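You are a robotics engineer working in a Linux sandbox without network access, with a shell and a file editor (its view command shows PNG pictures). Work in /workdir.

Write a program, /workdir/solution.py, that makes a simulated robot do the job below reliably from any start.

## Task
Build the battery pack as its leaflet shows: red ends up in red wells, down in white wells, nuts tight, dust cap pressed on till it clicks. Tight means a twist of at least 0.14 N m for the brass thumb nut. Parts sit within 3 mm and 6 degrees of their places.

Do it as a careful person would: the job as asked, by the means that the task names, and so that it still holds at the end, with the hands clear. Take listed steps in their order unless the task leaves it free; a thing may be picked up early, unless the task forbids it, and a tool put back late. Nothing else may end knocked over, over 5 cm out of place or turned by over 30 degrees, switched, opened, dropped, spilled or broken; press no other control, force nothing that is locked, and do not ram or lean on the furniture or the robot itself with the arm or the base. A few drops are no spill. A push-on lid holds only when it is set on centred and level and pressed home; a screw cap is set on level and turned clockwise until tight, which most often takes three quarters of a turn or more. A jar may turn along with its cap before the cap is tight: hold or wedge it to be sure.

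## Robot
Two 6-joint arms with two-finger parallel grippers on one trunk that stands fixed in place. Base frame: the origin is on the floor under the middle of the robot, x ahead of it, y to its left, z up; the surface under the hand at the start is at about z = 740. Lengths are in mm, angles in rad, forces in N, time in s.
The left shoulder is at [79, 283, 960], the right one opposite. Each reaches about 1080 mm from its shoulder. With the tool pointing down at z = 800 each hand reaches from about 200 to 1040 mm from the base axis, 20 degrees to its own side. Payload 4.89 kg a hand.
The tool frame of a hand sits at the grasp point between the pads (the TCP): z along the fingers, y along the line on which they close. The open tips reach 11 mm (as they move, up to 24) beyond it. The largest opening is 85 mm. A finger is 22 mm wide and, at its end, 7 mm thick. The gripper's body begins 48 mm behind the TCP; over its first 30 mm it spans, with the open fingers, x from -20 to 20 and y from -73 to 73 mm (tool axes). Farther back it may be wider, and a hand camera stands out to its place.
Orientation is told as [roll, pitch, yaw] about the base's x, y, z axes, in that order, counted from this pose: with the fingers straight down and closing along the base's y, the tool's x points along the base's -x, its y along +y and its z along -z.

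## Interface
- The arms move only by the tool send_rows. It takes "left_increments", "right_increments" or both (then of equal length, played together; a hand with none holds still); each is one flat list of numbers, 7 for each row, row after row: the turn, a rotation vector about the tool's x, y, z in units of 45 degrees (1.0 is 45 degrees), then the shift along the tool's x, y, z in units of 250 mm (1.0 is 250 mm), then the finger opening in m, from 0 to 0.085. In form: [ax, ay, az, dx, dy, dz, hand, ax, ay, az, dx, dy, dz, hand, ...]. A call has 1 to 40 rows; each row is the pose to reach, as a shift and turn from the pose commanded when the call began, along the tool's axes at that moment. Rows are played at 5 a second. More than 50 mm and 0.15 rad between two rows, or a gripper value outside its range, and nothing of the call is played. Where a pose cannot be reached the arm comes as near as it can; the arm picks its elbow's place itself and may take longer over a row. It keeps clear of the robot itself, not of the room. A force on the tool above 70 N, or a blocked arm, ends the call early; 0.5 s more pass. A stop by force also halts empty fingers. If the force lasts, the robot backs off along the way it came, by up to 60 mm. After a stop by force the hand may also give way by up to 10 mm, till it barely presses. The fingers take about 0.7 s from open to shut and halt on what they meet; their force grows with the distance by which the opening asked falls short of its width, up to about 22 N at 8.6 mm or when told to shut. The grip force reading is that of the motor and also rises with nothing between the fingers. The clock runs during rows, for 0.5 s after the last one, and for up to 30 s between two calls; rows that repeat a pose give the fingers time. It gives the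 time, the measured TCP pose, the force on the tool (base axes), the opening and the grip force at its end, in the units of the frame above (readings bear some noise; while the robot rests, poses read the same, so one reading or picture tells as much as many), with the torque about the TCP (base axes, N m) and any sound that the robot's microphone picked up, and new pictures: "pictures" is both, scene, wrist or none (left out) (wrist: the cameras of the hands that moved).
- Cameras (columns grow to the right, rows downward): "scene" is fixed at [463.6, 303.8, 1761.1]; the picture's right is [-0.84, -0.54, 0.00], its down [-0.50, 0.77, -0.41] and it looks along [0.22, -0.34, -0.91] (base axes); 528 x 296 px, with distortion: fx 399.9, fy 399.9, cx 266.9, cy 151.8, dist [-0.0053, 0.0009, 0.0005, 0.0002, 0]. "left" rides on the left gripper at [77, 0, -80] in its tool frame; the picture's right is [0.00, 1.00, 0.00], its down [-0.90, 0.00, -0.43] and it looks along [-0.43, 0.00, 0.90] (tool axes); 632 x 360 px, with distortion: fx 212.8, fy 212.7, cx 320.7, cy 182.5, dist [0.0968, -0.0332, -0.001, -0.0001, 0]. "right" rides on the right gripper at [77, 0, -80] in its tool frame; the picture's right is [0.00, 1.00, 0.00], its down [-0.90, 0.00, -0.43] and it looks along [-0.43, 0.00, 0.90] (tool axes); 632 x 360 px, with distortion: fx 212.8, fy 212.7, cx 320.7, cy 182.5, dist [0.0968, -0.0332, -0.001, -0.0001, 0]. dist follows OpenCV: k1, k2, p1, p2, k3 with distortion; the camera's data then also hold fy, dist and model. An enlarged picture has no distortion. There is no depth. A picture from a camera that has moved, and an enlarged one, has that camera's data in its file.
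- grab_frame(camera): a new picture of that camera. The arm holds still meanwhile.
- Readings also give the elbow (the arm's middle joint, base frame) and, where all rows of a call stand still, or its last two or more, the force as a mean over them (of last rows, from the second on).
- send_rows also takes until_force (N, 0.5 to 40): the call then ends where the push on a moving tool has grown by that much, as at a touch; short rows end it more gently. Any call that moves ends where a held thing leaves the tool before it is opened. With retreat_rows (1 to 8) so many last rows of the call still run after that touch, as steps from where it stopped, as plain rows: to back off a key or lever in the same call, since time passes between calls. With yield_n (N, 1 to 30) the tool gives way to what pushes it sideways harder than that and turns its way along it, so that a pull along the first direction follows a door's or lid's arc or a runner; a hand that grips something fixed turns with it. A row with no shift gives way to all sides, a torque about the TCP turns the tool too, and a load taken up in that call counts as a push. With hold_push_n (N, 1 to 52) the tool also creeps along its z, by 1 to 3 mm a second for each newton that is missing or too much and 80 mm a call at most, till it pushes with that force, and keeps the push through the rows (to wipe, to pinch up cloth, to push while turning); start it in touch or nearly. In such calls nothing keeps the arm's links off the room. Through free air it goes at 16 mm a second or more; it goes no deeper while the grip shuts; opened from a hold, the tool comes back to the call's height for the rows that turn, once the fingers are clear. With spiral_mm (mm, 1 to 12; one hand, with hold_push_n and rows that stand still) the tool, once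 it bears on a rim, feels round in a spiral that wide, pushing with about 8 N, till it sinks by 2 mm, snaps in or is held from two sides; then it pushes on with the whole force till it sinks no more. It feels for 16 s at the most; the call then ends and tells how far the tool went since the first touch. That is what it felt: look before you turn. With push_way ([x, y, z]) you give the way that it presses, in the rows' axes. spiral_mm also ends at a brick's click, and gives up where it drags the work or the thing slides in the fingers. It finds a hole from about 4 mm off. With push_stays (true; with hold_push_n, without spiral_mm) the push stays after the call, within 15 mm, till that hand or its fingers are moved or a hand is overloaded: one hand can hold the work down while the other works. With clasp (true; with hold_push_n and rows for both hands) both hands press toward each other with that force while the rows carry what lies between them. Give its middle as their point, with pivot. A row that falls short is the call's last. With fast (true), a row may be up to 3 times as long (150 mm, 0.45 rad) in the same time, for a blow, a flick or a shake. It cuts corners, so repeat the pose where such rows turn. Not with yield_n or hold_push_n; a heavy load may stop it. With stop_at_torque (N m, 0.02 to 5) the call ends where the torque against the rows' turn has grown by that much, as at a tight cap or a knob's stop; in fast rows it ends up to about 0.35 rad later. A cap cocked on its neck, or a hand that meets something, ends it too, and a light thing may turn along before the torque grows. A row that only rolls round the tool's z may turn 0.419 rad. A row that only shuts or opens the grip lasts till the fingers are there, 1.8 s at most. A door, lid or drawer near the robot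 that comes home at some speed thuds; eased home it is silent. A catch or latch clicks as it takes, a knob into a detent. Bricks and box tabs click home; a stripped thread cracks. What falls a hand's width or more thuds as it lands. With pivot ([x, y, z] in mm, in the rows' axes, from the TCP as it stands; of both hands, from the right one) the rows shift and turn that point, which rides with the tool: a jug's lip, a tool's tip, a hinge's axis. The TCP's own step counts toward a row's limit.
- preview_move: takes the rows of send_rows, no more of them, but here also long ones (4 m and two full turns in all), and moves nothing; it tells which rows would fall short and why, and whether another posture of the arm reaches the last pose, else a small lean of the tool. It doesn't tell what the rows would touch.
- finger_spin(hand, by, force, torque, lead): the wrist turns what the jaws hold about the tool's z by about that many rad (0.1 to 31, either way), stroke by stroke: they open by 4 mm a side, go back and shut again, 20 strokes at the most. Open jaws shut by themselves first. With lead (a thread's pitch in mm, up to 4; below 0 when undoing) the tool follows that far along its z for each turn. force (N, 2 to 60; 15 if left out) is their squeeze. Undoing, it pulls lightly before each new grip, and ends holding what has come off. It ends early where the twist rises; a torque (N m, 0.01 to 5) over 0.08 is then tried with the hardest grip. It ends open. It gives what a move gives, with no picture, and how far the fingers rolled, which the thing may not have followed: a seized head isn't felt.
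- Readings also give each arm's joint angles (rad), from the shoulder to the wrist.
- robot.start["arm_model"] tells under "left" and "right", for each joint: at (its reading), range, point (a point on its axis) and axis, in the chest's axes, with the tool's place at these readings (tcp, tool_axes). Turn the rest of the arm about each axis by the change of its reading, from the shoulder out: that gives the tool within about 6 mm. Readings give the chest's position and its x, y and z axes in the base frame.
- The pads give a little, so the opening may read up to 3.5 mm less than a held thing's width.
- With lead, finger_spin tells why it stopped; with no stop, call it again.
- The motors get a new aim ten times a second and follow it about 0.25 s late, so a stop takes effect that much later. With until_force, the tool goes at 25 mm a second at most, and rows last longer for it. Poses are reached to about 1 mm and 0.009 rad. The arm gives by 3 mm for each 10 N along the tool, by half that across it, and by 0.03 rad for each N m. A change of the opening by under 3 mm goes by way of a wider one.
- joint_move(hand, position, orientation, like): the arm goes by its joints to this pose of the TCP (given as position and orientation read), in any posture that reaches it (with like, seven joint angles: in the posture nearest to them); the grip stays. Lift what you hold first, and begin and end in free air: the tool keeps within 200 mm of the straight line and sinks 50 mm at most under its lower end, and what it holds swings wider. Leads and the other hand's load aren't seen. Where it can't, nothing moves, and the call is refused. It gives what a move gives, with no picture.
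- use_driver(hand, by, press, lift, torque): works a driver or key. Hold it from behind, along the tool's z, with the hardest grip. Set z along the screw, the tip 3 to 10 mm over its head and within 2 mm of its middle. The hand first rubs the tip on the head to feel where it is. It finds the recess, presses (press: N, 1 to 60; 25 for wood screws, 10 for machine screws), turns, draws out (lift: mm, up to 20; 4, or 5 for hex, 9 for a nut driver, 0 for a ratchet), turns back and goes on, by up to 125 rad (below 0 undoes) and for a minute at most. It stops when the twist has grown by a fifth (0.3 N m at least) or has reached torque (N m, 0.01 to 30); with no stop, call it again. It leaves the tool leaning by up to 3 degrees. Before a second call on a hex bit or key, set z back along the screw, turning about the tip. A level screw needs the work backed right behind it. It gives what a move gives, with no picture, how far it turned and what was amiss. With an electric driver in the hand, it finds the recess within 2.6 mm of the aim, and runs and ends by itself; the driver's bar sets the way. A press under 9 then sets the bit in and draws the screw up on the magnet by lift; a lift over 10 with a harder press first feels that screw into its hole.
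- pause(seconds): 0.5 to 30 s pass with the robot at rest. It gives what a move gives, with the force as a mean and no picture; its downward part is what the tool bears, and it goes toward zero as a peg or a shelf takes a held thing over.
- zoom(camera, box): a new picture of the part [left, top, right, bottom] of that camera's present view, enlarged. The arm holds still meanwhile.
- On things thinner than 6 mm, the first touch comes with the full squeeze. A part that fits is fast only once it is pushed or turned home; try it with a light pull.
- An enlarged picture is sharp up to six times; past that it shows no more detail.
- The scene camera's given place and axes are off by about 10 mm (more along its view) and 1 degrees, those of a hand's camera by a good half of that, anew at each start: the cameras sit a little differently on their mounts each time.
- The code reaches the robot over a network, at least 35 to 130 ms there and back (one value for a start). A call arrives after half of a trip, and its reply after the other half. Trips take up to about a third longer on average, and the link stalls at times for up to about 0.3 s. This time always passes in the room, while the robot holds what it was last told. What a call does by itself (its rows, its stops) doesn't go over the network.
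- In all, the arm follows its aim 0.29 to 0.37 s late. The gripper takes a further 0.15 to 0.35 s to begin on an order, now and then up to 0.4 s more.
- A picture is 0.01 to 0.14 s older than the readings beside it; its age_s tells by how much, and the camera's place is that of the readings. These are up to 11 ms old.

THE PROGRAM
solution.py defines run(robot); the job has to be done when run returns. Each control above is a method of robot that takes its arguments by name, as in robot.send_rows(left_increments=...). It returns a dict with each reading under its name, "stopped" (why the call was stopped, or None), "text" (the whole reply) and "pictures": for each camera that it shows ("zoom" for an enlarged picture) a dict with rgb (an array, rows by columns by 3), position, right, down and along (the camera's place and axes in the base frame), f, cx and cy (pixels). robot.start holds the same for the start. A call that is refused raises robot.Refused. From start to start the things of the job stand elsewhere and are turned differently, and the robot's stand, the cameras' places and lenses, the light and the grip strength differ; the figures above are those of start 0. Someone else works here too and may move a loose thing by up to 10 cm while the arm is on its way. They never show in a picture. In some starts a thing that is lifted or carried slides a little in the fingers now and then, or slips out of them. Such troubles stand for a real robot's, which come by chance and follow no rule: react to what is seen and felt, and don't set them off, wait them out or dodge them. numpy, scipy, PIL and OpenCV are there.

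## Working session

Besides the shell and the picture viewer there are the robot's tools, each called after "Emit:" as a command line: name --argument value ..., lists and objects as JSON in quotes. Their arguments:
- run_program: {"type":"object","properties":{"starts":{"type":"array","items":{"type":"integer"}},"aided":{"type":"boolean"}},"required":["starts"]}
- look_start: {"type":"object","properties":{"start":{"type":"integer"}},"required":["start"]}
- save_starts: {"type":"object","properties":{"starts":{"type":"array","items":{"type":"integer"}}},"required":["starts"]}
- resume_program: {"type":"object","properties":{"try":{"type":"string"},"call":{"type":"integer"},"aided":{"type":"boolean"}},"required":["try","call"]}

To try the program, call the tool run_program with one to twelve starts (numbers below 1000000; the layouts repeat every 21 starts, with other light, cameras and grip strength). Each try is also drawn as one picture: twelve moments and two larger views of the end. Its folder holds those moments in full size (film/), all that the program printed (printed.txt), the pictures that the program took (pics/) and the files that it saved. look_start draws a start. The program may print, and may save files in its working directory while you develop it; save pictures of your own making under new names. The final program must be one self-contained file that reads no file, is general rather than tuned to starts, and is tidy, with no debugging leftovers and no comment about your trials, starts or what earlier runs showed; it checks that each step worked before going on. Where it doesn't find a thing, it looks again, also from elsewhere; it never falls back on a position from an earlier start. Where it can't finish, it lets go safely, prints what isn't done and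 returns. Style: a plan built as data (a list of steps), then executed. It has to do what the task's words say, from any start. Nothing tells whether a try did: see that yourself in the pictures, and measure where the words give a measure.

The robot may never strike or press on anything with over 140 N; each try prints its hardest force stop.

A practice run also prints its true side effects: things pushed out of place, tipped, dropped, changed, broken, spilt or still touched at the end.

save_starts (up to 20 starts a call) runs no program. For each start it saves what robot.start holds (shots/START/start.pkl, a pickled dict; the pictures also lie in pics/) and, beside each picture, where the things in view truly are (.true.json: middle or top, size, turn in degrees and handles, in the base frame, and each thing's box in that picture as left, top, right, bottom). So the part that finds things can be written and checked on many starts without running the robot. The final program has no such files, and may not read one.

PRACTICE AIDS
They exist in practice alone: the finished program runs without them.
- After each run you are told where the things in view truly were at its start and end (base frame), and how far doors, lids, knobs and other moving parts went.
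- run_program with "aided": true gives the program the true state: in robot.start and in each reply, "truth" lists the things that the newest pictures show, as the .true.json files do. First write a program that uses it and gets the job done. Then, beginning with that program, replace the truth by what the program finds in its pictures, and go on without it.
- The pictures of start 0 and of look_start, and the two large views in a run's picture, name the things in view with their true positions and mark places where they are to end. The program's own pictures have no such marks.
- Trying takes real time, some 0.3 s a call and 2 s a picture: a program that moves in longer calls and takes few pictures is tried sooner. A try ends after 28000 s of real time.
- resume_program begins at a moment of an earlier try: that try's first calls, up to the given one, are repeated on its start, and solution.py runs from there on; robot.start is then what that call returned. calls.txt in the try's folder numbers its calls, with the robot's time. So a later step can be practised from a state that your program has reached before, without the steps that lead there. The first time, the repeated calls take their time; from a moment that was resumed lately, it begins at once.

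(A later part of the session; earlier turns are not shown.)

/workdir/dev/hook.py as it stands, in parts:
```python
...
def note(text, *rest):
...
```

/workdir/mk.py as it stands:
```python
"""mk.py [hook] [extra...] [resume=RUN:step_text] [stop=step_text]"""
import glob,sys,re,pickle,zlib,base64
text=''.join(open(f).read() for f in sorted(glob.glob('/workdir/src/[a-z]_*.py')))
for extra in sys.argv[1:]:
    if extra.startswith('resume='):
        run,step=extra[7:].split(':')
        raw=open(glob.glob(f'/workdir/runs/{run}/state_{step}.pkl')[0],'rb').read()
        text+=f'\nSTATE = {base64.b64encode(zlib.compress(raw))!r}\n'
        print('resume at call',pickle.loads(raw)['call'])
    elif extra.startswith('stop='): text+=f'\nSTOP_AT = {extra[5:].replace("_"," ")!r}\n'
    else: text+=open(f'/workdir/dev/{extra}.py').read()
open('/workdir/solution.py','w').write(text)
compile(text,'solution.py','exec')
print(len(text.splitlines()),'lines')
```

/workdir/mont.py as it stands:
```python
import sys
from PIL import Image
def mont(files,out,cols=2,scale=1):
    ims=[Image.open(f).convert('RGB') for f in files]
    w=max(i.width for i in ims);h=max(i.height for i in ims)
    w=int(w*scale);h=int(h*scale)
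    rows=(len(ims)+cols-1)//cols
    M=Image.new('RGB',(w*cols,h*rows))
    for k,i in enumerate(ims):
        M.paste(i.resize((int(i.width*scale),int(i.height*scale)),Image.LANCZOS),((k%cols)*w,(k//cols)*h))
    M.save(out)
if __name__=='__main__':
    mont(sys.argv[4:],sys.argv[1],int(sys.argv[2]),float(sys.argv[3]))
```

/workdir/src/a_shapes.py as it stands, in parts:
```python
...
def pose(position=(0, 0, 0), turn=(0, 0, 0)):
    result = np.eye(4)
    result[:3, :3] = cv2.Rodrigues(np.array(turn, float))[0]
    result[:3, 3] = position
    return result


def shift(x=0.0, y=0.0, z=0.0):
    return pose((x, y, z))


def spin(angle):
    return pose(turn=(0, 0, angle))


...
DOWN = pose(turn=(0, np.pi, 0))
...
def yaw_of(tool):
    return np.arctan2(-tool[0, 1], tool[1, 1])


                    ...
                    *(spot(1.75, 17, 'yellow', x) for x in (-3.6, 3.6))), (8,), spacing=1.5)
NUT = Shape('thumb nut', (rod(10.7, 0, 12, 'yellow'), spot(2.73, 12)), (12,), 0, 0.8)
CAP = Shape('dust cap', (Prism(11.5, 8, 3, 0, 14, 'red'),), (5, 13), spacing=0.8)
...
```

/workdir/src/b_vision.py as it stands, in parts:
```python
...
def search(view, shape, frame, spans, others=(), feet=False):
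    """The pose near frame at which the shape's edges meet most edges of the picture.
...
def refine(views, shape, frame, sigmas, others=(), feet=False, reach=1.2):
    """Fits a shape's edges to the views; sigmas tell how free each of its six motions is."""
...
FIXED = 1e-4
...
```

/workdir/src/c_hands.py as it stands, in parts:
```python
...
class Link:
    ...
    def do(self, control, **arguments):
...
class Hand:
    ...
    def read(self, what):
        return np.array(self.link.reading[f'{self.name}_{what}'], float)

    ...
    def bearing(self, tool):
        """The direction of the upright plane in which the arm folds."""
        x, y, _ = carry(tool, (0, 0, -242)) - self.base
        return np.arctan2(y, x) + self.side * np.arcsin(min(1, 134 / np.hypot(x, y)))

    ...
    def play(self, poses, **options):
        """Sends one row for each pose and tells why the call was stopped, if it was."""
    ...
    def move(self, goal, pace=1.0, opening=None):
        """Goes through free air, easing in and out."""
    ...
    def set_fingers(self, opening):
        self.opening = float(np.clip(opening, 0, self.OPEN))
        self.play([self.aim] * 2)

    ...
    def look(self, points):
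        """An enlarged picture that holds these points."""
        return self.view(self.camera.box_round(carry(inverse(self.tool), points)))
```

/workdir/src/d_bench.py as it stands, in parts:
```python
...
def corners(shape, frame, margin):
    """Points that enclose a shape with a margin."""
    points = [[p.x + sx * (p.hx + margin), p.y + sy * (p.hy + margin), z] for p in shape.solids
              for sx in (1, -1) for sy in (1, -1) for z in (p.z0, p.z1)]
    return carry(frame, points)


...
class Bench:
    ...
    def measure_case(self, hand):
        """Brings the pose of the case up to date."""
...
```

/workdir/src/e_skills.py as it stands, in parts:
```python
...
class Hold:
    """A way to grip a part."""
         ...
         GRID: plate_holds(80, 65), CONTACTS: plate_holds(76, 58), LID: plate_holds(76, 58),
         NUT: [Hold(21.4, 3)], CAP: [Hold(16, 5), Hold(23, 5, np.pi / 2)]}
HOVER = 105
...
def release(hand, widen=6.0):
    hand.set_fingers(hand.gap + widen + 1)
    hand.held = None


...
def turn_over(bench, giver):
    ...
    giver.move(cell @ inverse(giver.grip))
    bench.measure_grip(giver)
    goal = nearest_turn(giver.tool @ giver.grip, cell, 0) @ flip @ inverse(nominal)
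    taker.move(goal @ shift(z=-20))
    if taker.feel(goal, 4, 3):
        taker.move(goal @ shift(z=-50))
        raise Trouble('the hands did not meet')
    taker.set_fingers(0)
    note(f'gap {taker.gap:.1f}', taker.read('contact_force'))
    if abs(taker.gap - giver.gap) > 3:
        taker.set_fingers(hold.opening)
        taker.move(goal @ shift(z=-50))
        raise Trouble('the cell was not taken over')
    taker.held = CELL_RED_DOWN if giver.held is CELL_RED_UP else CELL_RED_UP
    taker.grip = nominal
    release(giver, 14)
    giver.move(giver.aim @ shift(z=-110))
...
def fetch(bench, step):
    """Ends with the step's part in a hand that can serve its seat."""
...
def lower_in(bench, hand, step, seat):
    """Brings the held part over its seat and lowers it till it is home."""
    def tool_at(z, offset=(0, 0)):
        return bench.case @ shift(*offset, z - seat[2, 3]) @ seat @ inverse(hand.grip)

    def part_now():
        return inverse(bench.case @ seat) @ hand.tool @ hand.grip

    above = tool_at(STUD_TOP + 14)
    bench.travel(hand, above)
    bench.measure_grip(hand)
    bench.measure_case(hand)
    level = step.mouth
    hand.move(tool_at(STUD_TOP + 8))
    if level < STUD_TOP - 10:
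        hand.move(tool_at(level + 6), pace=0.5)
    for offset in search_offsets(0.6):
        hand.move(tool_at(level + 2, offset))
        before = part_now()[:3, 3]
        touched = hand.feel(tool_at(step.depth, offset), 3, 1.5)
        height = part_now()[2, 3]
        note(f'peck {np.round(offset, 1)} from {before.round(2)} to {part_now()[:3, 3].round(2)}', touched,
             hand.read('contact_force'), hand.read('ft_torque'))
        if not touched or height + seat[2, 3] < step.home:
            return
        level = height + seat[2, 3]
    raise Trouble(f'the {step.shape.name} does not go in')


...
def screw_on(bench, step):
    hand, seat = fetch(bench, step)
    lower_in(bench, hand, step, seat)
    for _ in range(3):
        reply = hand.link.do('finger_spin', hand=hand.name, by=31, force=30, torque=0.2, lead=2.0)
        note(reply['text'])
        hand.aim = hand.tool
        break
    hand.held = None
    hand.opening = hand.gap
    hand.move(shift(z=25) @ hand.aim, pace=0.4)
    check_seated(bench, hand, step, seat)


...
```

```bash
cd /workdir && cut -c1-200 runs/009_start1/log.txt | sed -n '1,200p' | awk 'NR<8 || /== cell [45]/ {p=1} NR==8 {p=0} /== cell 4/ {p=1} p' | head -90
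```

```text
  69.9 c46 supports [0.92, 0.93, 0.89, 0.93]
  69.9 c46 calib [-1.16  1.57 17.8 ] [-5.84  0.53  3.8 ] [806.39 -29.63] 13.68
 103.9 c60 supports [0.93, 0.94, 0.94, 0.94]
 103.9 c60 calib [-3.9   5.56  7.6 ] [-4.27 -0.9  -0.73] [806.18 -29.27] 13.77
 103.9 c60 survey [('cell gr', 658, -210), ('contact', 626, -18), ('lid', 822, -144), ('monitor', 850, 250), ('cell', 804, 60), ('cell', 730, 72), ('cell', 630, 98), ('cell', 616, 248), ('cell', 738, 
 122.0 c65 #1 v18 case sup 0.87/848 at [806.33 -29.77 740.  ] d [ 0.03 -0.52 -0.  ] [ 0.    0.   -0.09]
 122.0 c65 wells [1. 0. 0. 0. 1. 1.]
 271.2 c163 == cell 4
 271.2 c163 grasp left cell at [730.  72.] cost 0.0 yaw -0.26 lean 0 w 21
 275.3 c166 #23 v40 part 0.33 [0.92, 0.96, 0.92, 0.97] sup 0.97/240 at [728.74  71.76 745.  ] d [-1.26 -0.24  5.  ] [  0.     0.   -23.24]
 279.5 c169 #24 v41 gone sup 0.40/240 at [727.65  72.08 745.  ] d [-1.09  0.31 -0.  ] [-0.   -0.   -0.41]
 279.5 c169 grasp left cell at [728.74  71.76] cost 0.0 yaw -0.26 lean 0 w 21
 284.3 c173 #25 v42 part 0.36 [0.88, 0.92, 0.86, 0.93] sup 0.93/240 at [728.71  71.7  745.  ] d [-0.03 -0.07  0.  ] [-0.    0.    2.73]
 287.7 c176 #26 v43 gone sup 0.35/241 at [727.2   72.15 745.  ] d [-1.52  0.45 -0.  ] [ 0.   -0.    1.58]
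 287.7 c176 grasp left cell at [728.71  71.7 ] cost 0.0 yaw -0.26 lean 0 w 21
 293.1 c180 #27 v44 part 0.34 [0.94, 0.99, 0.94, 0.99] sup 0.99/240 at [728.53  71.64 745.  ] d [-0.18 -0.06 -0.  ] [-0.   -0.   -1.01]
 296.7 c183 #28 v45 gone sup 0.41/241 at [727.3   71.79 745.  ] d [-1.24  0.15 -0.  ] [0.   0.   0.96]
 296.7 c183 grasp left cell at [728.53  71.64] cost 0.0 yaw -0.26 lean 0 w 21
 302.1 c187 #29 v46 part 0.38 [0.92, 0.98, 0.92, 0.98] sup 0.98/241 at [728.54  71.68 745.  ] d [ 0.    0.04 -0.  ] [ 0.   -0.   -0.86]
 305.7 c190 #30 v47 gone sup 0.42/241 at [727.26  72.06 745.  ] d [-1.27  0.38 -0.  ] [0.   0.   3.06]
 305.7 c190 grasp left cell at [728.54  71.68] cost 0.0 yaw -0.26 lean 0 w 21
 311.0 c194 #31 v48 part 0.34 [0.9, 0.93, 0.91, 0.95] sup 0.95/240 at [728.52  71.62 745.  ] d [-0.02 -0.06  0.  ] [ 0.    0.   -0.99]
 314.4 c197 #32 v49 gone sup 0.35/241 at [727.26  72.25 745.  ] d [-1.26  0.62  0.  ] [0.   0.   3.03]
 314.4 c197 grasp left cell at [728.52  71.62] cost 0.0 yaw -0.26 lean 0 w 21
 320.0 c201 #33 v50 part 0.32 [0.89, 0.94, 0.88, 0.94] sup 0.94/240 at [728.62  71.78 745.  ] d [0.1  0.15 0.  ] [-0.   -0.    0.14]
 324.2 c204 #34 v51 gone sup 0.40/241 at [727.26  72.11 745.  ] d [-1.36  0.34 -0.  ] [ 0.   -0.    2.64]
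 324.2 c204 grasp left cell at [728.62  71.78] cost 0.0 yaw -0.26 lean 0 w 21
 329.0 c208 #35 v52 part 0.36 [0.92, 0.49, 0.91, 0.95] sup 0.95/241 at [728.51  71.85 745.  ] d [-0.11  0.08 -0.  ] [0.   0.   0.17]
 332.6 c211 #36 v53 near sup 0.96/480 at [730.09  71.51 740.54] d [ 1.58 -0.34 -4.46] [0. 0. 0.]
 337.7 c214 gap 20.7
 347.6 c219 #37 v54 grip sup 0.90/259 at [ 507.64   58.22 1049.51] d [ 0.83 -0.64 -0.22] [-0.56 -0.45 -0.  ]
 355.9 c223 #38 v55 grip sup 0.94/258 at [ 556.37  -28.78 1049.2 ] d [-0.24  0.01  0.43] [ 0.04 -0.09 -0.  ]
 361.3 c226 gap 20.8 [2.  0.3 0.3]
 370.9 c231 #39 v56 grip sup 0.92/244 at [ 523.44   29.37 1050.01] d [-0.1  -0.41  0.34] [-0.07 -0.53 -0.  ]
 377.0 c234 #40 v57 grip sup 0.85/245 at [810.44 -46.55 861.38] d [-0.46 -0.03  0.58] [-0.09 -0.1  -0.  ]
 377.0 c235 #41 v58 case sup 0.91/533 at [806.54 -29.71 740.  ] d [ 0.25 -0.6  -0.  ] [ 0.  -0.  -0.3]
 383.8 c239 peck [0. 0.] from [ 1.66 -1.07 17.85] to [ 1.89 -0.78 15.75] True [ 0.8  0.5 -0.4] [ 0.   -0.05 -0.03]
 386.6 c241 peck [0. 0.] from [ 0.93 -0.69 18.15] to [ 1.02 -0.38 15.86] True [-0.9  0.4 -0.6] [-0.05 -0.01  0.02]
 389.2 c243 peck [0.6 0. ] from [ 1.66  0.82 17.25] to [ 1.23 -0.1  15.65] True [0.  0.7 0.2] [ 0.05 -0.01  0.01]
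 392.1 c245 peck [ 0.3 -0.5] from [ 0.45 -0.98 17.45] to [ 1.4  -0.97 15.55] True [-0.7 -0.2  0.6] [-0.03  0.    0.01]
 396.8 c247 peck [-0.3 -0.5] from [ 0.16 -0.17 17.56] to [-0.23 -0.49  0.76] True [-0.4 -0.4  0.1] [0.03 0.03 0.03]
 404.1 c253 #42 v59 seated sup 0.99/233 at [810.9  -47.22 745.76] d [ 0.13 -0.04  0.76] [ 0.17 -0.23 -0.04]
 404.1 c253 == cell 5
 404.1 c253 grasp right cell at [630.  98.] cost 3.0 yaw 0.52 lean 0 w 21
 408.5 c256 #43 v60 part 0.40 [0.81, 0.8, 0.82, 0.76] sup 0.82/306 at [630.17  97.5  740.  ] d [ 0.17 -0.5  -0.  ] [ 0.    0.   -2.88]
 412.6 c259 #44 v61 near sup 0.90/481 at [630.35  97.61 739.58] d [ 0.18  0.11 -0.42] [ 0.  0. -0.]
 417.7 c262 gap 20.9
 425.5 c267 #45 v62 grip sup 0.70/262 at [841.53 -41.46 861.3 ] d [ 7.41 -0.31  0.34] [-0.   -6.31 -0.  ]
 425.5 c268 #46 v63 case sup 0.85/562 at [806.58 -29.6  740.  ] d [ 0.06  0.1  -0.  ] [ 0.   -0.    0.01]
 432.4 c272 peck [0. 0.] from [ 4.47 -1.82 34.08] to [ 5.91 -1.68 33.48] True [-1.2  1.9  1.4] [ 0.12 -0.08  0.08]
 434.9 c274 peck [0. 0.] from [ 0.72 -1.26 37.09] to [ 0.91 -1.78 36.79] True [ 1.8 -1.8  1.5] [-0.05 -0.05  0.  ]
 437.5 c276 peck [0.6 0. ] from [ 1.01  0.16 39.8 ] to [ 1.29 -0.42 38.9 ] True [ 3.3 -0.9  0.2] [-0.01 -0.05 -0.02]
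 440.0 c278 peck [ 0.3 -0.5] from [ 0.32 -0.95 40.6 ] to [ 0.33 -0.83 40.7 ] True [ 1.6 -0.6  0.3] [-0.04 -0.07  0.02]
 442.6 c280 peck [-0.3 -0.5] from [-1.62 -0.63 43.49] to [-0.54  0.04 41.69] True [0.8 0.  0.6] [ 0.01 -0.07  0.01]
 445.1 c282 peck [-0.6  0. ] from [-1.28  0.59 44.3 ] to [-1.43  0.42 43.6 ] True [0.5 0.8 1.4] [0.   0.02 0.05]
 447.6 c284 peck [-0.3  0.5] from [-1.5   0.13 44.9 ] to [-0.76  0.01 43.8 ] True [-0.4  0.5 -0.4] [ 0.02  0.03 -0.01]
 450.2 c286 peck [0.3 0.5] from [-0.2   1.25 45.8 ] to [-0.22  1.16 45.3 ] True [-0.8 -1.4  0.5] [ 0.03 -0.01  0.  ]
 452.9 c288 peck [1.2 0. ] from [ 0.47 -0.24 46.9 ] to [ 0.44 -0.09 44.3 ] True [ 0.  -1.2 -0.8] [-0.04 -0.01 -0.01]
 455.5 c290 peck [-1.   0.6] from [-1.82  0.75 46.3 ] to [-2.45  0.44 43.7 ] True [0.  0.1 0.6] [ 0.02  0.05 -0.03]
 458.1 c292 peck [ 0.6 -1. ] from [ 0.07 -1.25 46.2 ] to [-0.4  -1.03 43.7 ] True [0.5 1.  0.1] [ 0.    0.01 -0.03]
 460.9 c294 peck [0.  1.2] from [-0.6   0.66 45.5 ] to [-0.67  0.37 43.5 ] True [ 0.  -0.2  1.1] [ 0.02 -0.02  0.  ]
 463.6 c296 peck [-0.6 -1. ] from [-1.02 -1.91 45.5 ] to [-1.75 -1.53 43.7 ] True [ 0.5 -0.8  0.8] [-0.04  0.04  0.01]
 466.1 c298 peck [1.  0.6] from [ 1.61  0.04 44.9 ] to [ 1.44 -0.23 44.1 ] True [ 0.5 -0.2  0.7] [ 0.   -0.03 -0.02]
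 469.0 c300 peck [-1.2  0. ] from [-1.33  0.23 45.5 ] to [-0.81 -0.18 43.5 ] True [-0.6 -0.1  0. ] [0.   0.04 0.  ]
 471.9 c302 peck [ 1.  -0.6] from [ 0.45 -0.91 45.3 ] to [ 0.68 -0.85 43.5 ] True [-0.2 -0.3  1.2] [ 0.01  0.05 -0.02]
 474.5 c304 peck [-0.6  1. ] from [-1.34  1.47 44.5 ] to [-1.99  0.49 43.7 ] True [-0.5 -0.2  0.7] [-0.05  0.03 -0.02]
 477.2 c306 peck [-0.  -1.2] from [-0.47 -1.33 45.2 ] to [-0.77 -1.09 43.5 ] True [ 0.3  0.8 -0.4] [-0.05  0.06  0.03]
 479.6 c308 peck [0.6 1. ] from [-0.18  0.52 44.5 ] to [ 0.32  0.65 44.5 ] True [-0.5 -0.4  0.9] [-0.05 -0.03 -0.02]
 482.5 c310 peck [-1.  -0.6] from [-1.09  0.37 47.5 ] to [-2.17 -0.03 43.8 ] True [ 0.4 -0.1 -0.2] [-0.02  0.03 -0.02]
 485.2 c312 peck [1.8 0. ] from [ 1.87  0.7  45.8 ] to [ 1.94  0.17 44.8 ] True [-0.2 -0.7 -0.2] [ 0.   -0.02 -0.04]
 487.8 c314 peck [-1.4  1.2] from [-0.76  1.74 46.2 ] to [-0.88  1.67 43.5 ] True [-0.2 -0.5 -0.8] [-0.03  0.03 -0.01]
 490.5 c316 peck [ 0.3 -1.8] from [ 0.77 -1.71 44.7 ] to [ 0.58 -2.49 43.6 ] True [0.  0.3 1.2] [-0.07  0.01  0.  ]
 493.1 c318 peck [0.9 1.6] from [ 1.47  1.34 45.8 ] to [ 1.13  1.62 45.7 ] True [ 0.4 -0.5  0.3] [ 0.   -0.01  0.  ]
 496.0 c320 peck [-1.7 -0.6] from [-1.12 -1.74 48.1 ] to [-1.   -0.99 43.6 ] True [-0.5 -0.1  0.3] [-0.04  0.02 -0.04]
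 498.7 c322 peck [ 1.7 -0.6] from [ 1.01 -1.17 45.  ] to [ 0.67 -0.47 43.7 ] True [0.1 0.2 1.9] [ 0.01  0.02 -0.01]
 501.2 c324 peck [-0.9  1.6] from [-0.75  1.98 45.3 ] to [-0.49  1.58 43.8 ] True [-1.4 -0.1 -1. ] [-0.01  0.    0.  ]
 504.1 c326 peck [-0.3 -1.8] from [-0.08 -2.09 46.1 ] to [-0.03 -2.03 43.5 ] True [0.1 0.3 0. ] [0.   0.04 0.  ]
 506.6 c328 peck [1.4 1.2] from [ 1.47  0.52 45.6 ] to [ 1.57  0.09 44.3 ] True [ 0.2 -0.3  0.8] [0.01 0.01 0.  ]
 509.2 c330 peck [-1.8  0. ] from [-2.   -0.18 46.19] to [-2.81 -0.21 43.9 ] True [0.2 0.5 0.8] [0.   0.02 0.05]
 512.0 c332 peck [ 1.4 -1.2] from [ 0.7  -0.39 46.69] to [ 1.05 -0.83 43.7 ] True [-0.3  0.9  0.8] [ 0.04  0.02 -0.03]
 514.8 c334 peck [-0.3  1.8] from [-0.56  1.66 45.69] to [-0.99  1.82 43.7 ] True [-0.1 -0.8  0.6] [-0.03  0.07  0.  ]
 517.4 c336 peck [-0.9 -1.6] from [-0.62 -2.02 45.09] to [-0.79 -2.02 43.6 ] True [-0.2  0.6  0.1] [ 0.03  0.03 -0.04]
 519.8 c338 peck [1.7 0.6] from [ 2.56  0.78 45.7 ] to [ 2.62  0.68 44.89] True [ 0.  -1.4 -0.6] [ 0.   -0.01 -0.02]
 522.7 c340 peck [-1.7  0.6] from [-2.36  0.95 47.99] to [-2.18  1.61 43.6 ] True [-0.7 -0.4 -0.3] [-0.02  0.   -0.01]
 525.4 c342 peck [ 0.9 -1.6] from [ 1.62 -0.41 45.49] to [ 1.38 -0.81 43.79] True [-0.2  0.7 -0.3] [-0.01  0.    0.  ]
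 527.9 c344 peck [0.3 1.8] from [ 0.39  1.74 45.79] to [ 0.49  1.71 44.79] True [-1.5 -0.9 -0.5] [0.02 0.03 0.01]
 530.6 c346 peck [-1.4 -1.2] from [-0.42 -0.33 46.89] to [-1.88 -1.73 43.79] True [-0.6 -0.4  0. ] [-0.01  0.03 -0.03]
 530.6 c346 PRINT cell 5: the cell does not go in
 537.6 c350 #47 v64 grip sup 0.40/264 at [559.36  81.09 778.16] d [20.5   0.13  7.21] [  0.05 -19.17   0.01]
 537.6 c350 PRINT cell 5: the cell is not clear in the fingers
```

View /workdir/runs/009_start0/film.png

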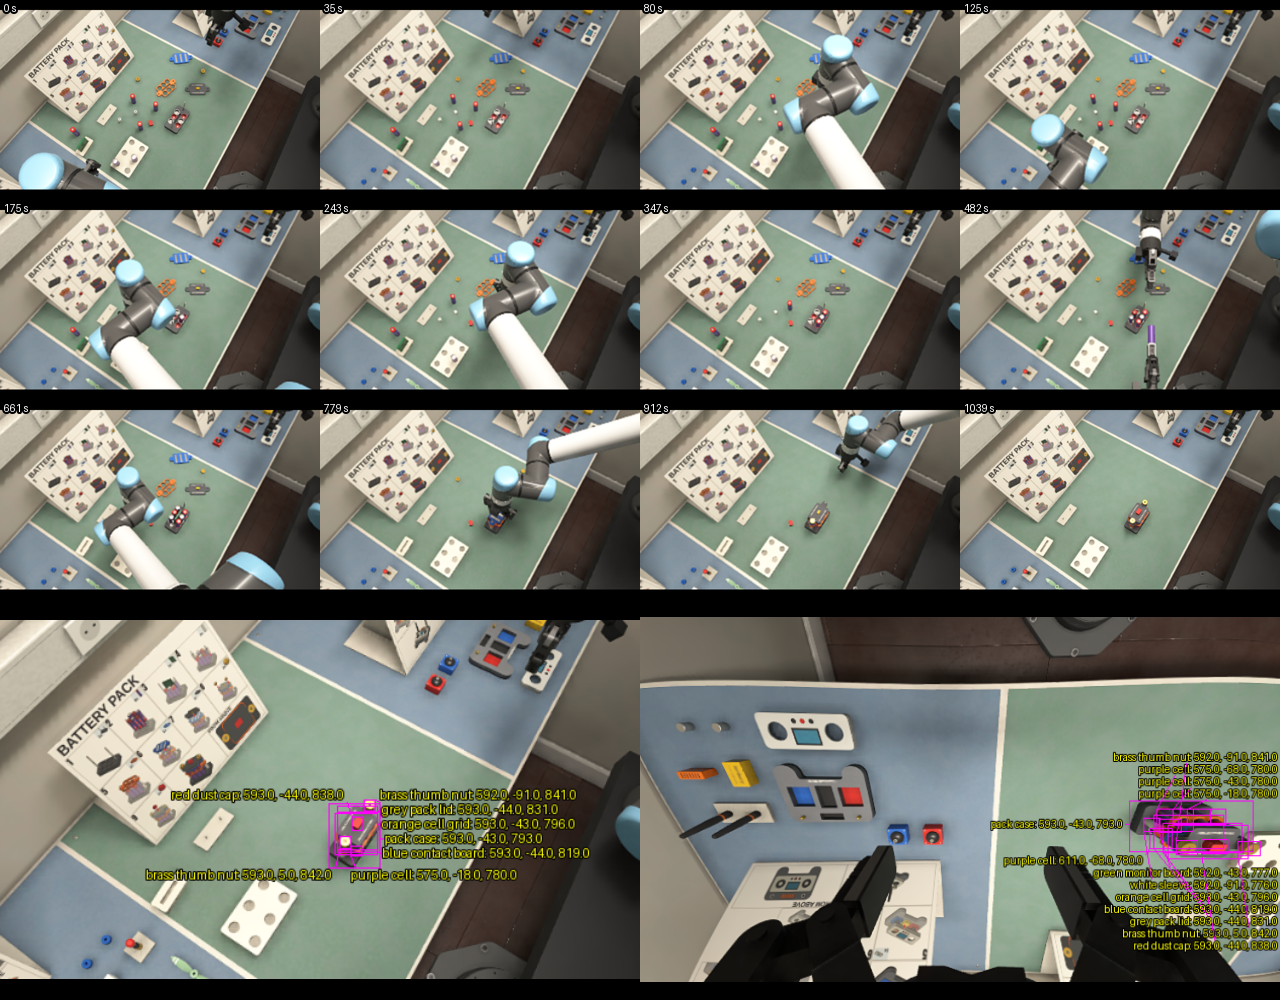

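```bash
cd /workdir && python3 mont.py v/a.png 3 1.0 runs/009_start1/o04[4567].jpg runs/009_start0/side[01].jpg runs/009_start0/o082.jpg runs/009_start0/o072.jpg runs/009_start0/o074.jpg; for s in 2 3; do sed -n '/== monitor/,$p' runs/009_start$s/log.txt | grep -v '^[a-z]' | cut -c1-150 | grep -E "peck|==|gone|SOUND|STOP|grip" | head -70; grep -E "rolled|strokes|^stopped" runs/009_start$s/log.txt; done
```

```text
 422.4 c256 == monitor board
 484.3 c284 #37 v56 grip sup 0.78/142 at [636.82 -15.15 852.95] d [-0.99  0.36 -6.02] [  0.21 -13.44  -0.47]
 491.6 c289 peck [0. 0.] from [-1.29 -0.44 15.88] to [-0.37 -0.03 13.02] True [ 0.2 -0.1  0.2] [-0.02  0.02 -0.01]
 498.7 c295 == sleeve 1
 518.6 c309 #42 v61 grip sup 0.87/142 at [685.92  -5.84 859.96] d [ 1.52  0.14 -0.71] [-0.74 -0.34 -0.  ]
 523.5 c313 peck [0. 0.] from [ 0.99 -0.62 90.1 ] to [ 1.51 -0.06 77.22] True [ 2.   1.6 -0.4] [ 0.03 -0.1   0.03]
 525.9 c315 peck [0. 0.] from [ 0.68  1.01 80.1 ] to [ 1.06  0.76 79.1 ] True [ 2.7  1.4 -0.4] [ 0.04 -0.1   0.  ]
 529.9 c317 peck [0.6 0. ] from [ 0.9  -0.14 80.9 ] to [ 1.22 -0.42 64.49] True [ 0.6  1.6 -0.5] [-0.01 -0.06  0.03]
 532.9 c319 peck [ 0.3 -0.5] from [ 0.93 -0.55 66.8 ] to [ 0.75 -0.42 61.5 ] True [ 2.5  0.2 -1. ] [ 0.02 -0.08  0.04]
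 535.4 c321 peck [-0.3 -0.5] from [ 0.49 -1.   63.38] to [ 0.79 -0.96 62.99] True [ 1.5 -0.3 -0.1] [-0.02 -0.05  0.02]
 538.2 c323 peck [-0.6  0. ] from [-0.07 -0.44 65.98] to [ 0.43 -0.31 60.28] True [2.1 1.4 0.9] [ 0.08 -0.13  0.02]
 541.1 c325 peck [-0.3  0.5] from [-0.48  0.26 61.98] to [ 0.34  0.86 59.19] True [ 0.8 -0.2 -0.1] [ 0.01 -0.02 -0.02]
 546.0 c327 peck [0.3 0.5] from [ 0.13  1.13 62.28] to [-0.11  0.72 41.08] True [ 3.1  1.9 -1.2] [ 0.08 -0.16  0.01]
 553.4 c329 peck [1.2 0. ] from [-0.17 -0.09 43.28] to [0.58 0.27 3.28] False [-2.  -0.5  0.4] [-0.08  0.    0.05]
 560.4 c335 == sleeve 2
 584.0 c349 #47 v66 grip sup 0.77/133 at [591.86 -23.91 860.51] d [ 2.08  0.14 -0.9 ] [-0.64 -0.02  0.01]
 588.8 c353 peck [0. 0.] from [ 0.44 -0.35 90.1 ] to [ 1.11  0.2  83.5 ] True [ 0.9  0.2 -0.3] [0.04 0.   0.  ]
 591.2 c355 peck [0. 0.] from [-0.42 -0.44 85.6 ] to [ 0.01 -0.32 85.  ] True [ 0.5 -0.3  0.2] [ 0.01 -0.05  0.02]
 594.0 c357 peck [0.6 0. ] from [-0.41  0.68 88.1 ] to [ 0.43 -0.17 84.41] True [0.8 1.2 0.3] [ 0.03 -0.04  0.02]
 596.4 c359 peck [ 0.3 -0.5] from [ 0.47 -1.11 85.3 ] to [ 0.28 -1.08 85.3 ] True [ 0.3  0.6 -0.1] [0.07 0.   0.  ]
 598.7 c361 peck [-0.3 -0.5] from [-0.45 -1.24 87.2 ] to [-0.48 -1.35 86.  ] True [0.4 0.3 1. ] [0.   0.03 0.01]
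 601.2 c363 peck [-0.6  0. ] from [-1.38  0.44 87.  ] to [-1.45  0.65 86.  ] True [ 1.  -1.1  0.6] [-0.01  0.03 -0.02]
 603.8 c365 peck [-0.3  0.5] from [-0.36  1.07 87.  ] to [ 0.52 -0.31 84.5 ] True [ 1.1 -0.1 -0.7] [ 0.   -0.01  0.  ]
 606.6 c367 peck [0.3 0.5] from [ 0.09 -0.13 86.6 ] to [ 0.83  0.04 80.22] True [ 2.9  1.4 -1.1] [ 0.06 -0.13  0.  ]
 616.6 c369 peck [1.2 0. ] from [ 0.42 -0.03 82.02] to [1.16 0.87 4.31] False [-1.5 -0.7  0.1] [-0.04  0.05  0.  ]
 624.6 c375 == cell grid
 654.7 c391 #52 v71 grip sup 0.85/492 at [635.93 -16.7  861.84] d [ 0.21 -0.01  0.42] [-0.24 -0.05 -0.08]
 666.4 c395 peck [0. 0.] from [-1.35  0.4  56.82] to [-0.06 -0.34 -0.18] True [-0.9  0.9 -0.3] [-0.01  0.01  0.05]
 673.7 c401 == contact board
 695.8 c415 #57 v76 grip sup 0.97/481 at [635.72 -16.17 860.52] d [ 0.38 -0.06  0.14] [-0.07 -0.02  0.12]
 700.3 c419 peck [0. 0.] from [ 0.24  1.08 33.54] to [-0.08  0.59 30.04] True [-0.5 -1.2 -0.7] [-0.05  0.02 -0.02]
 705.8 c421 peck [0. 0.] from [-0.56 -0.91 32.34] to [-0.06 -0.39  8.34] True [-0.2  0.  -0.6] [0.01 0.   0.  ]
 709.2 c423 peck [0.6 0. ] from [-0.03 -0.19 10.34] to [0.06 0.36 2.14] True [-2.9 -3.  -0.7] [-0.02  0.   -0.04]
 716.8 c429 == lid
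 741.0 c443 #62 v81 grip sup 0.91/322 at [637.81 -16.17 860.97] d [ 0.46 -0.08 -0.23] [-0.22  0.02 -0.03]
 748.5 c447 peck [0. 0.] from [-0.04  0.45 25.78] to [ 0.17 -0.1  -0.32] True [-0.3  0.6  0.6] [-0.06 -0.01  0.03]
 755.8 c453 == thumb nut 1
 776.2 c467 #67 v86 grip sup 0.79/135 at [684.46  -6.78 861.  ] d [ 1.12  0.06 -1.29] [-0.03  0.18 -0.  ]
 781.1 c471 peck [0. 0.] from [ 0.34  0.1  18.11] to [ 0.51  0.48 11.91] True [ 0.7  0.5 -0.3] [ 0.03 -0.04  0.02]
 801.3 c472 STOP the grip shut on nothing
 806.0 c476 == thumb nut 2
 829.0 c490 #72 v91 grip sup 0.79/139 at [590.78 -26.23 858.79] d [ 1.1   0.02 -1.28] [0.06 0.12 0.  ]
 833.5 c494 peck [0. 0.] from [ 1.44 -1.65 16.82] to [-0.05  0.03 13.23] True [2.6 2.1 1.7] [ 0.05 -0.08 -0.02]
 896.3 c498 == dust cap
 919.9 c512 #77 v96 grip sup 1.00/62 at [636.98 -17.94 860.48] d [ 0.98 -0.05 -0.41] [-0.15 -0.96  0.11]
 924.5 c516 peck [0. 0.] from [-0.45 -1.65 11.27] to [-1.16 -1.03  7.97] True [ 0.  -0.4  0.7] [-0.01  0.   -0.02]
 927.0 c518 peck [0. 0.] from [-0.51 -0.83  9.27] to [-0.28 -0.67  7.67] True [0.  0.6 0.7] [0. 0. 0.]
 930.8 c520 peck [0.6 0. ] from [-0.5  -0.73 11.17] to [ 0.08 -0.32  0.57] True [-0.3  0.1  1. ] [0.01 0.02 0.  ]
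 934.5 c521 SOUND heard snap
fingers rolled: 2.443
strokes: 2
stopped: the grip shut on nothing
fingers rolled: 15.01
strokes: 6
 425.9 c240 == monitor board
 478.9 c266 #37 v56 grip sup 0.89/136 at [654.55  43.39 859.67] d [ 1.1  -0.04 -0.88] [-0.33 -0.63  0.14]
 486.2 c271 peck [0. 0.] from [-0.02 -0.62 16.79] to [ 0.81 -0.09 12.9 ] True [ 0.7 -2.2 -0.4] [-0.19 -0.07  0.03]
 493.9 c277 == sleeve 1
 514.6 c291 #42 v61 grip sup 0.83/124 at [653.39  92.34 860.44] d [0.69 0.32 0.3 ] [ 0.28 -0.75  0.  ]
 520.0 c295 peck [0. 0.] from [ 0.55  1.37 89.08] to [ 0.2   0.29 76.28] True [-0.1 -1.1  0.2] [-0.02  0.02  0.04]
 523.3 c297 peck [0. 0.] from [ 0.27  0.21 78.38] to [ 0.17  0.07 69.98] True [-0.4 -2.3  0.2] [-0.04 -0.03 -0.01]
 527.5 c299 peck [0.6 0. ] from [ 0.03  0.29 71.58] to [-0.38  0.14 57.28] True [-0.1 -0.7  0.6] [-0.06  0.03  0.01]
 534.9 c301 peck [ 0.3 -0.5] from [-0.14  0.79 59.38] to [-0.69  0.06 22.68] True [ 2.  -1.6 -1.3] [-0.13 -0.07 -0.01]
 540.0 c303 peck [-0.3 -0.5] from [-0.78  0.41 24.58] to [0.22 0.3  2.98] False [-0.3  0.9 -0.4] [ 0.01 -0.02 -0.05]
 548.1 c309 == sleeve 2
 572.3 c323 #47 v66 grip sup 0.93/134 at [657.57  -3.49 860.13] d [ 1.16  0.53 -1.  ] [ 0.38 -0.08 -0.  ]
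 576.8 c327 peck [0. 0.] from [-0.38 -0.68 89.6 ] to [-1.26 -1.33 86.2 ] True [-0.1  0.   0.2] [-0.02  0.    0.04]
 579.5 c329 peck [0. 0.] from [-0.42 -0.57 88.2 ] to [-0.11 -0.38 85.3 ] True [-0.8  0.1  1.3] [ 0.01 -0.03 -0.02]
 582.1 c331 peck [0.6 0. ] from [-1.46 -0.33 87.3 ] to [-1.7  -1.21 86.3 ] True [-0.4  0.7  1.1] [ 0.02 -0.02  0.  ]
 585.0 c333 peck [ 0.3 -0.5] from [-0.84 -0.05 89.1 ] to [-0.77 -0.66 84.9 ] True [-0.2 -0.6  0.1] [-0.04 -0.01 -0.02]
 589.4 c335 peck [-0.3 -0.5] from [-0.24  0.12 86.1 ] to [ 0.83 -0.52 64.  ] True [-0.3 -1.   0.1] [ 0.   -0.03  0.01]
 593.5 c337 peck [-0.6  0. ] from [ 0.11 -0.69 67.4 ] to [ 1.23  0.59 55.4 ] True [-0.8 -1.6 -0.9] [-0.06  0.01 -0.03]
 596.2 c339 peck [-0.3  0.5] from [-0.08  0.45 57.4 ] to [ 0.91  0.2  56.4 ] True [-0.3 -1.5 -1.3] [-0.05  0.02  0.  ]
 599.2 c341 peck [0.3 0.5] from [ 0.4  -0.88 59.4 ] to [ 0.86 -1.   55.7 ] True [ 0.7 -1.5 -0.3] [-0.05 -0.03  0.04]
 602.0 c343 peck [1.2 0. ] from [-0.94 -0.81 58.3 ] to [-0.05 -0.96 57.  ] True [-0.3 -2.7 -0.3] [-0.05 -0.03  0.03]
 609.9 c345 peck [-1.   0.6] from [ 0.28 -0.37 59.  ] to [ 0.79 -0.3  17.8 ] True [ 0.2 -0.7 -0.2] [-0.06  0.02  0.01]
 613.6 c347 peck [ 0.6 -1. ] from [-0.37  1.77 19.7 ] to [ 0.07  1.44 11.  ] True [-0.1  0.   0.4] [ 0.02 -0.03  0.  ]
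 616.8 c349 peck [0.  1.2] from [ 0.17 -0.67 13.1 ] to [-0.02 -0.66  8.  ] True [ 0.9 -0.7 -0.7] [ 0.02 -0.01  0.02]
 625.1 c355 == cell grid
 654.9 c371 #52 v71 grip sup 0.83/491 at [656.84  47.99 860.83] d [ 1.09 -0.09  0.44] [-0.15  0.22  0.23]
 659.8 c375 peck [0. 0.] from [ 0.68  0.35 57.04] to [ 0.22 -0.03 54.14] True [-0.9  1.2 -0.1] [ 0.   -0.06  0.  ]
 662.9 c377 peck [0. 0.] from [ 0.13  0.17 56.34] to [ 0.38  0.36 50.94] True [ 0.6 -0.3 -0.2] [-0.02 -0.02 -0.04]
 669.2 c379 peck [0.6 0. ] from [ 0.07  0.18 53.64] to [ 1.03  0.03 25.14] True [-0.1 -1.4 -0.5] [-0.05  0.    0.01]
 675.0 c381 peck [ 0.3 -0.5] from [ 1.03 -0.47 27.64] to [0.24 0.26 3.54] True [1.  0.4 0.3] [-0.02  0.    0.01]
 678.3 c383 peck [-0.3 -0.5] from [-0.33  0.49  6.64] to [-0.21 -0.12  0.34] True [-0.6  1.1  0.8] [-0.04 -0.02  0.03]
 686.1 c389 == contact board
 711.4 c403 #57 v76 grip sup 0.91/482 at [653.98  46.93 860.5 ] d [ 0.1  -0.09 -0.02] [-0.31  0.25 -0.33]
 720.3 c407 peck [0. 0.] from [-0.25  0.22 34.18] to [0.67 0.31 1.19] True [ 0.6 -1.3 -1.3] [ 0.   -0.03  0.01]
 728.1 c413 == lid
 756.0 c428 #62 v81 grip sup 0.87/317 at [496.53  -4.88 769.7 ] d [0.35 0.06 0.05] [ 0.09  0.4  -0.11]
 786.2 c447 #65 v84 grip sup 0.78/322 at [654.33  46.42 860.19] d [ 0.45  0.01 -0.19] [ 0.07  0.32 -0.05]
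 792.3 c451 peck [0. 0.] from [ 0.68 -1.09 25.72] to [ 0.41 -0.28 11.62] True [-0.2  0.7 -0.2] [ 0.02 -0.01 -0.02]
 797.0 c453 peck [0. 0.] from [-0.05  0.34 14.82] to [0.5  0.36 0.02] True [ 0.7 -0.2  1. ] [-0.03 -0.04  0.  ]
 804.7 c459 == thumb nut 1
 829.7 c473 #70 v89 grip sup 0.79/136 at [652.84  93.77 858.98] d [ 0.68 -0.01 -1.13] [0.06 0.71 0.  ]
 834.6 c477 peck [0. 0.] from [-0.06 -0.35 17.78] to [ 1.49 -0.42 12.78] True [0.2 1.9 0.3] [0.01 0.   0.02]
 898.8 c482 == thumb nut 2
 924.6 c496 #75 v94 grip sup 0.72/137 at [545.22  -0.54 769.24] d [ 0.91 -0.01 -0.69] [-0.01  0.57  0.  ]
 962.3 c517 #78 v97 grip sup 0.78/149 at [654.76  -3.71 860.28] d [ 0.67  0.25 -0.44] [-0.11  0.43 -0.  ]
 967.1 c521 peck [0. 0.] from [-1.04 -0.93 18.97] to [-1.34 -1.35 15.37] True [-0.3  0.   0.6] [ 0.03 -0.01  0.03]
 969.9 c523 peck [0. 0.] from [-1.27 -1.28 16.37] to [-1.27 -1.42 15.37] True [-0.3 -0.4  0.1] [ 0.    0.   -0.03]
 972.5 c525 peck [0.6 0. ] from [-1.45 -0.35 16.57] to [-1.32 -0.64 15.17] True [ 0.   0.2 -0.2] [-0.03  0.    0.02]
 975.7 c527 peck [ 0.3 -0.5] from [-0.31 -0.25 18.37] to [ 0.43  0.71 13.47] True [0.2 0.  0.5] [-0.01 -0.02 -0.01]
 996.3 c528 STOP the grip shut on nothing
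1001.4 c532 == dust cap
1032.6 c548 #83 v102 grip sup 1.00/65 at [653.22  46.42 860.62] d [ 0.43  0.01 -0.11] [ 0.1   0.05 -0.07]
1037.4 c552 peck [0. 0.] from [-0.53 -0.01  9.69] to [-0.53 -0.11  8.29] True [-0.8 -0.2  1.3] [ 0.02  0.   -0.02]
1040.8 c554 peck [0. 0.] from [-0.45 -0.03  9.69] to [0.49 0.15 2.79] True [-0.6  2.   0.4] [0.03 0.01 0.  ]
1044.6 c555 SOUND heard snap
fingers rolled: 15.533
strokes: 6
fingers rolled: 2.269
strokes: 2
stopped: the grip shut on nothing
```

View /workdir/v/a.png

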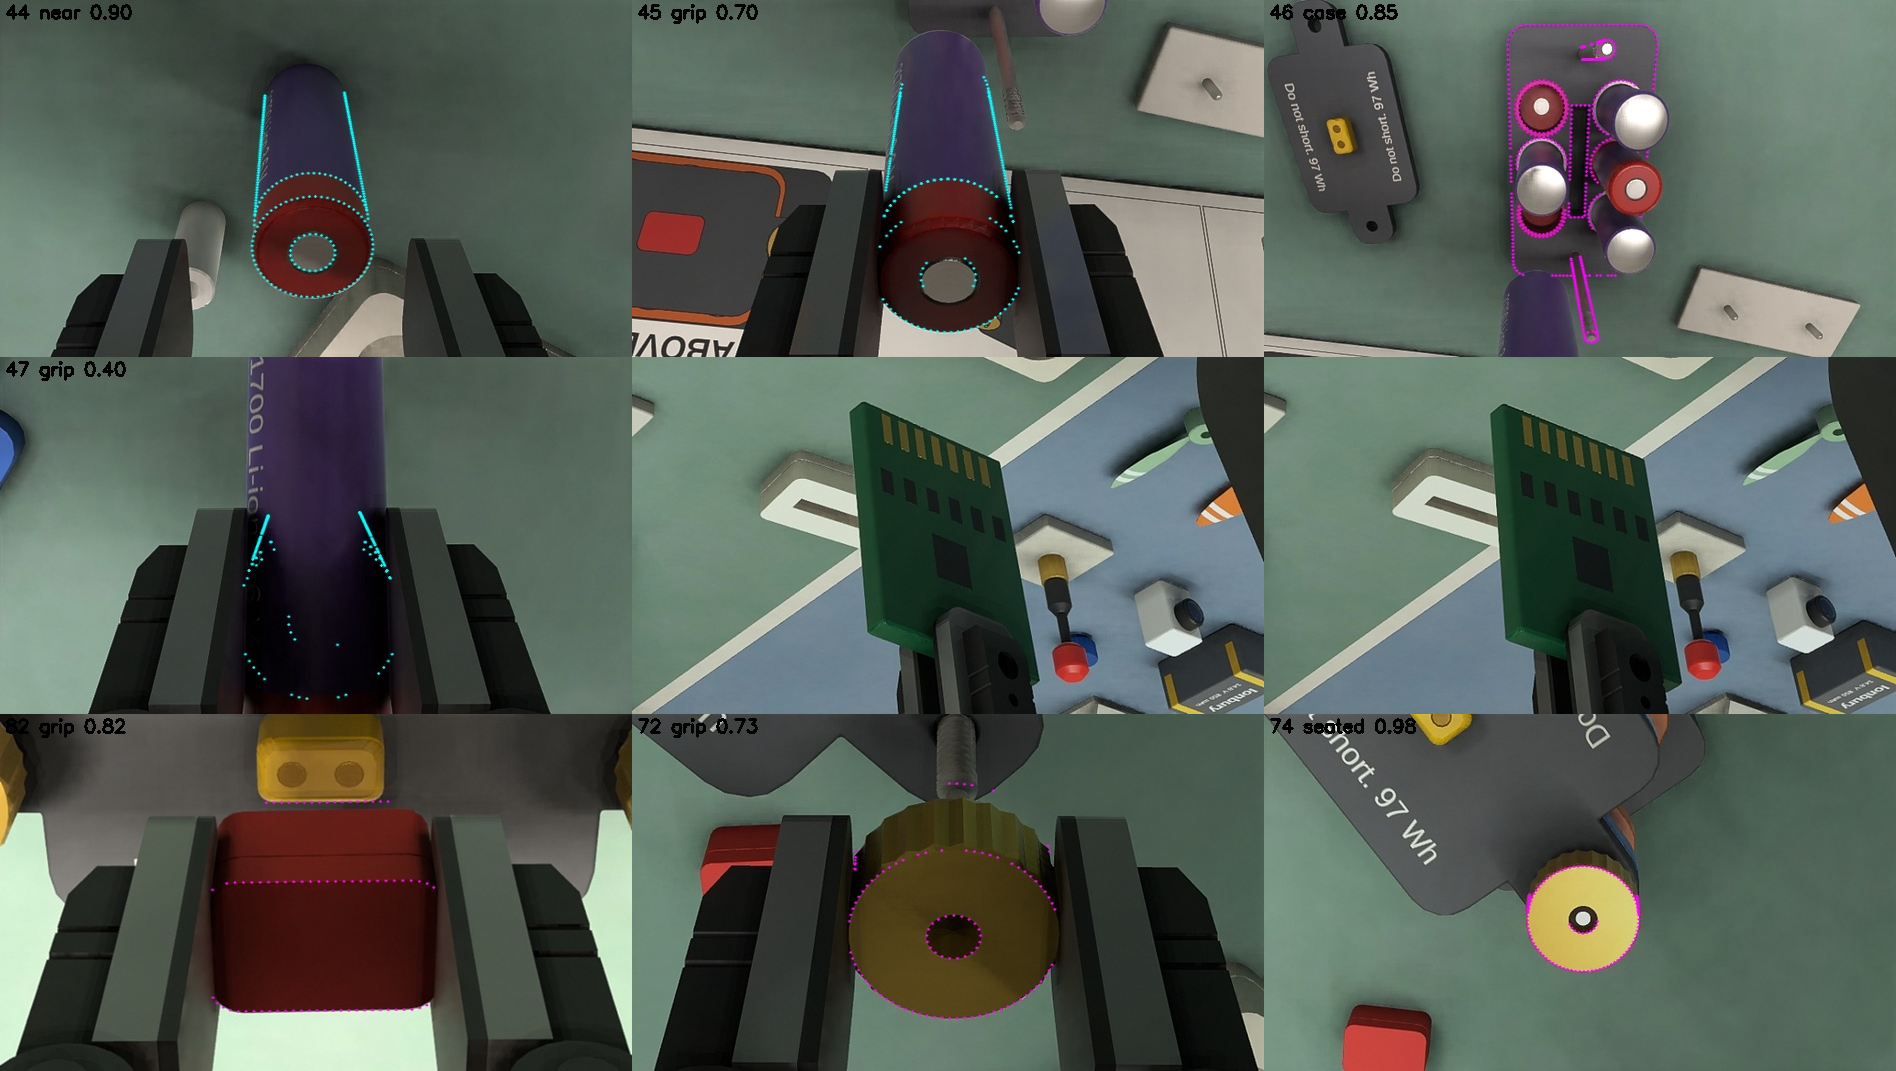

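```bash
cd /workdir && grep -B6 -A8 DROP runs/009_start0/log.txt | cut -c1-330
cat > dev/nut1.py <<'EOF'
def nut_height(bench, hand, step, seat):
    expected = bench.case @ seat @ shift(z=3)
    view = hand.look(corners(NUT, expected, 8))
    guess = search(view, NUT, expected, {0: (0.5, 0.5), 1: (0.5, 0.5), 2: (12, 0.5)}, bench.pack)
    fit = refine([view], NUT, guess, (0.1, 0.1, 5, FIXED, FIXED, FIXED), bench.pack)
    note('nut', fit, bench.case @ seat, NUT, view)
    return fit.pose
def brief(reply, hand):
    return ' | '.join(l for l in reply['text'].splitlines() if not l.startswith(('chest', 'left' if hand.name == 'right' else 'right')) and 'joint ang' not in l and 'elbow' not in l)
def screw_on(bench, step):
    hand, seat = fetch(bench, step)
    lower_in(bench, hand, step, seat)
    release(hand, 6)
    hand.move(shift(z=8) @ hand.aim)
    place = nut_height(bench, hand, step, seat)
    tool = pose(place[:3, 3], (0, 0, yaw_of(hand.aim))) @ Hold(22, 2.5).tool(0)
    hand.move(tool)
    for k in range(5):
        reply = hand.link.do('finger_spin', hand=hand.name, by=31, force=15, torque=0.06, lead=0.8)
        note(brief(reply, hand), list(reply))
        hand.aim = hand.tool; hand.opening = hand.gap
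        nut_height(bench, hand, step, seat)
        if reply['stopped']: break
    back = hand.bearing(hand.aim) + 1.5
    hand.move(pose(hand.aim[:3, 3], (0, 0, back)) @ DOWN)
    hand.set_fingers(0)
    for k in range(14):
        hand.play([hand.aim @ spin(0.1)] * 3)
        note(k, round(yaw_of(hand.tool), 3), hand.read('ft_torque'), hand.read('contact_force'), hand.gap)
        if abs(hand.read('ft_torque')[2]) > 0.3: break
    hand.set_fingers(32)
    hand.move(shift(z=25) @ hand.aim, pace=0.4)
    hand.move(shift(z=60) @ hand.aim)
    bench.measure_case(hand)
    bench.fitted.append((NUT, seat))
_mp = make_plan
def make_plan(reds):
    return [replace(s, skill=screw_on) if s.shape is NUT else s for s in _mp(reds)]
EOF
sed -i "s/NUT = Shape('thumb nut', (rod(10.7,/NUT = Shape('thumb nut', (rod(10.9,/" src/a_shapes.py; sed -i "s/NUT: \[Hold(21.4, 3)\]/NUT: [Hold(22, 3)]/" src/e_skills.py
python3 mk.py hook nut1 resume=009_start0:thumb_nut_1 stop=thumb_nut_2
```

```text
 261.2 c146 grasp right cell at [802. -10.] cost 0.1 yaw 0.26 lean 0 w 21
 274.9 c151 #17 v34 part 0.46 [0.97, 0.91, 0.97, 0.95] sup 0.97/309 at [803.4  -10.68 740.  ] d [ 1.4  -0.68 -0.  ] [-0.   -0.   -3.28]
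 278.6 c154 #18 v35 near sup 0.94/482 at [802.98 -10.76 741.19] d [-0.42 -0.08  1.19] [-0.  0.  0.]
 283.8 c157 gap 21.0
 290.7 c160 STOP stopped in row 13 (right hand): the held thing left the tool; the commanded pose is now the measured one
 290.7 c160 SOUND heard thud
 290.7 c160 DROP cell [652.08 -37.03 860.09] 0.0 stopped in row 13 (right hand): the held thing left the tool; the commanded pose is now the measured one
 290.7 c160 PRINT cell 4: the cell slipped out of the fingers
 341.2 c193 survey [('cell gr', 716, -152), ('contact', 742, -332), ('lid', 590, -226), ('monitor', 858, 268), ('cell', 918, 244), ('cell', 722, -24), ('cell', 648, 202), ('dust ca', 680, 34), ('thumb n', 614, -324), ('thumb n', 852, -116), ('sleeve', 798, 96), ('sleeve', 760, 32)]
 341.2 c193 grasp left cell at [918. 244.] cost 0.0 yaw -0.00 lean 0 w 21
 354.4 c198 #19 v46 part 0.41 [0.96, 0.96, 0.96, 0.97] sup 0.97/241 at [919.58 244.09 745.  ] d [1.58 0.09 5.  ] [-0.    0.   -2.62]
 358.2 c201 #20 v47 near sup 0.94/481 at [921.16 243.98 740.83] d [ 1.58 -0.11 -4.17] [-0.  0. -0.]
 363.5 c204 gap 21.2
 373.4 c209 #21 v48 grip sup 0.88/262 at [612.79 -44.32 861.46] d [ 0.29  0.11 -0.03] [-0.04 -0.49 -0.  ]
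 373.4 c210 #22 v49 case sup 0.90/551 at [592.84 -43.31 740.  ] d [-0.25 -0.39 -0.  ] [ 0.   -0.    0.02]
resume at call 456
1617 lines
```

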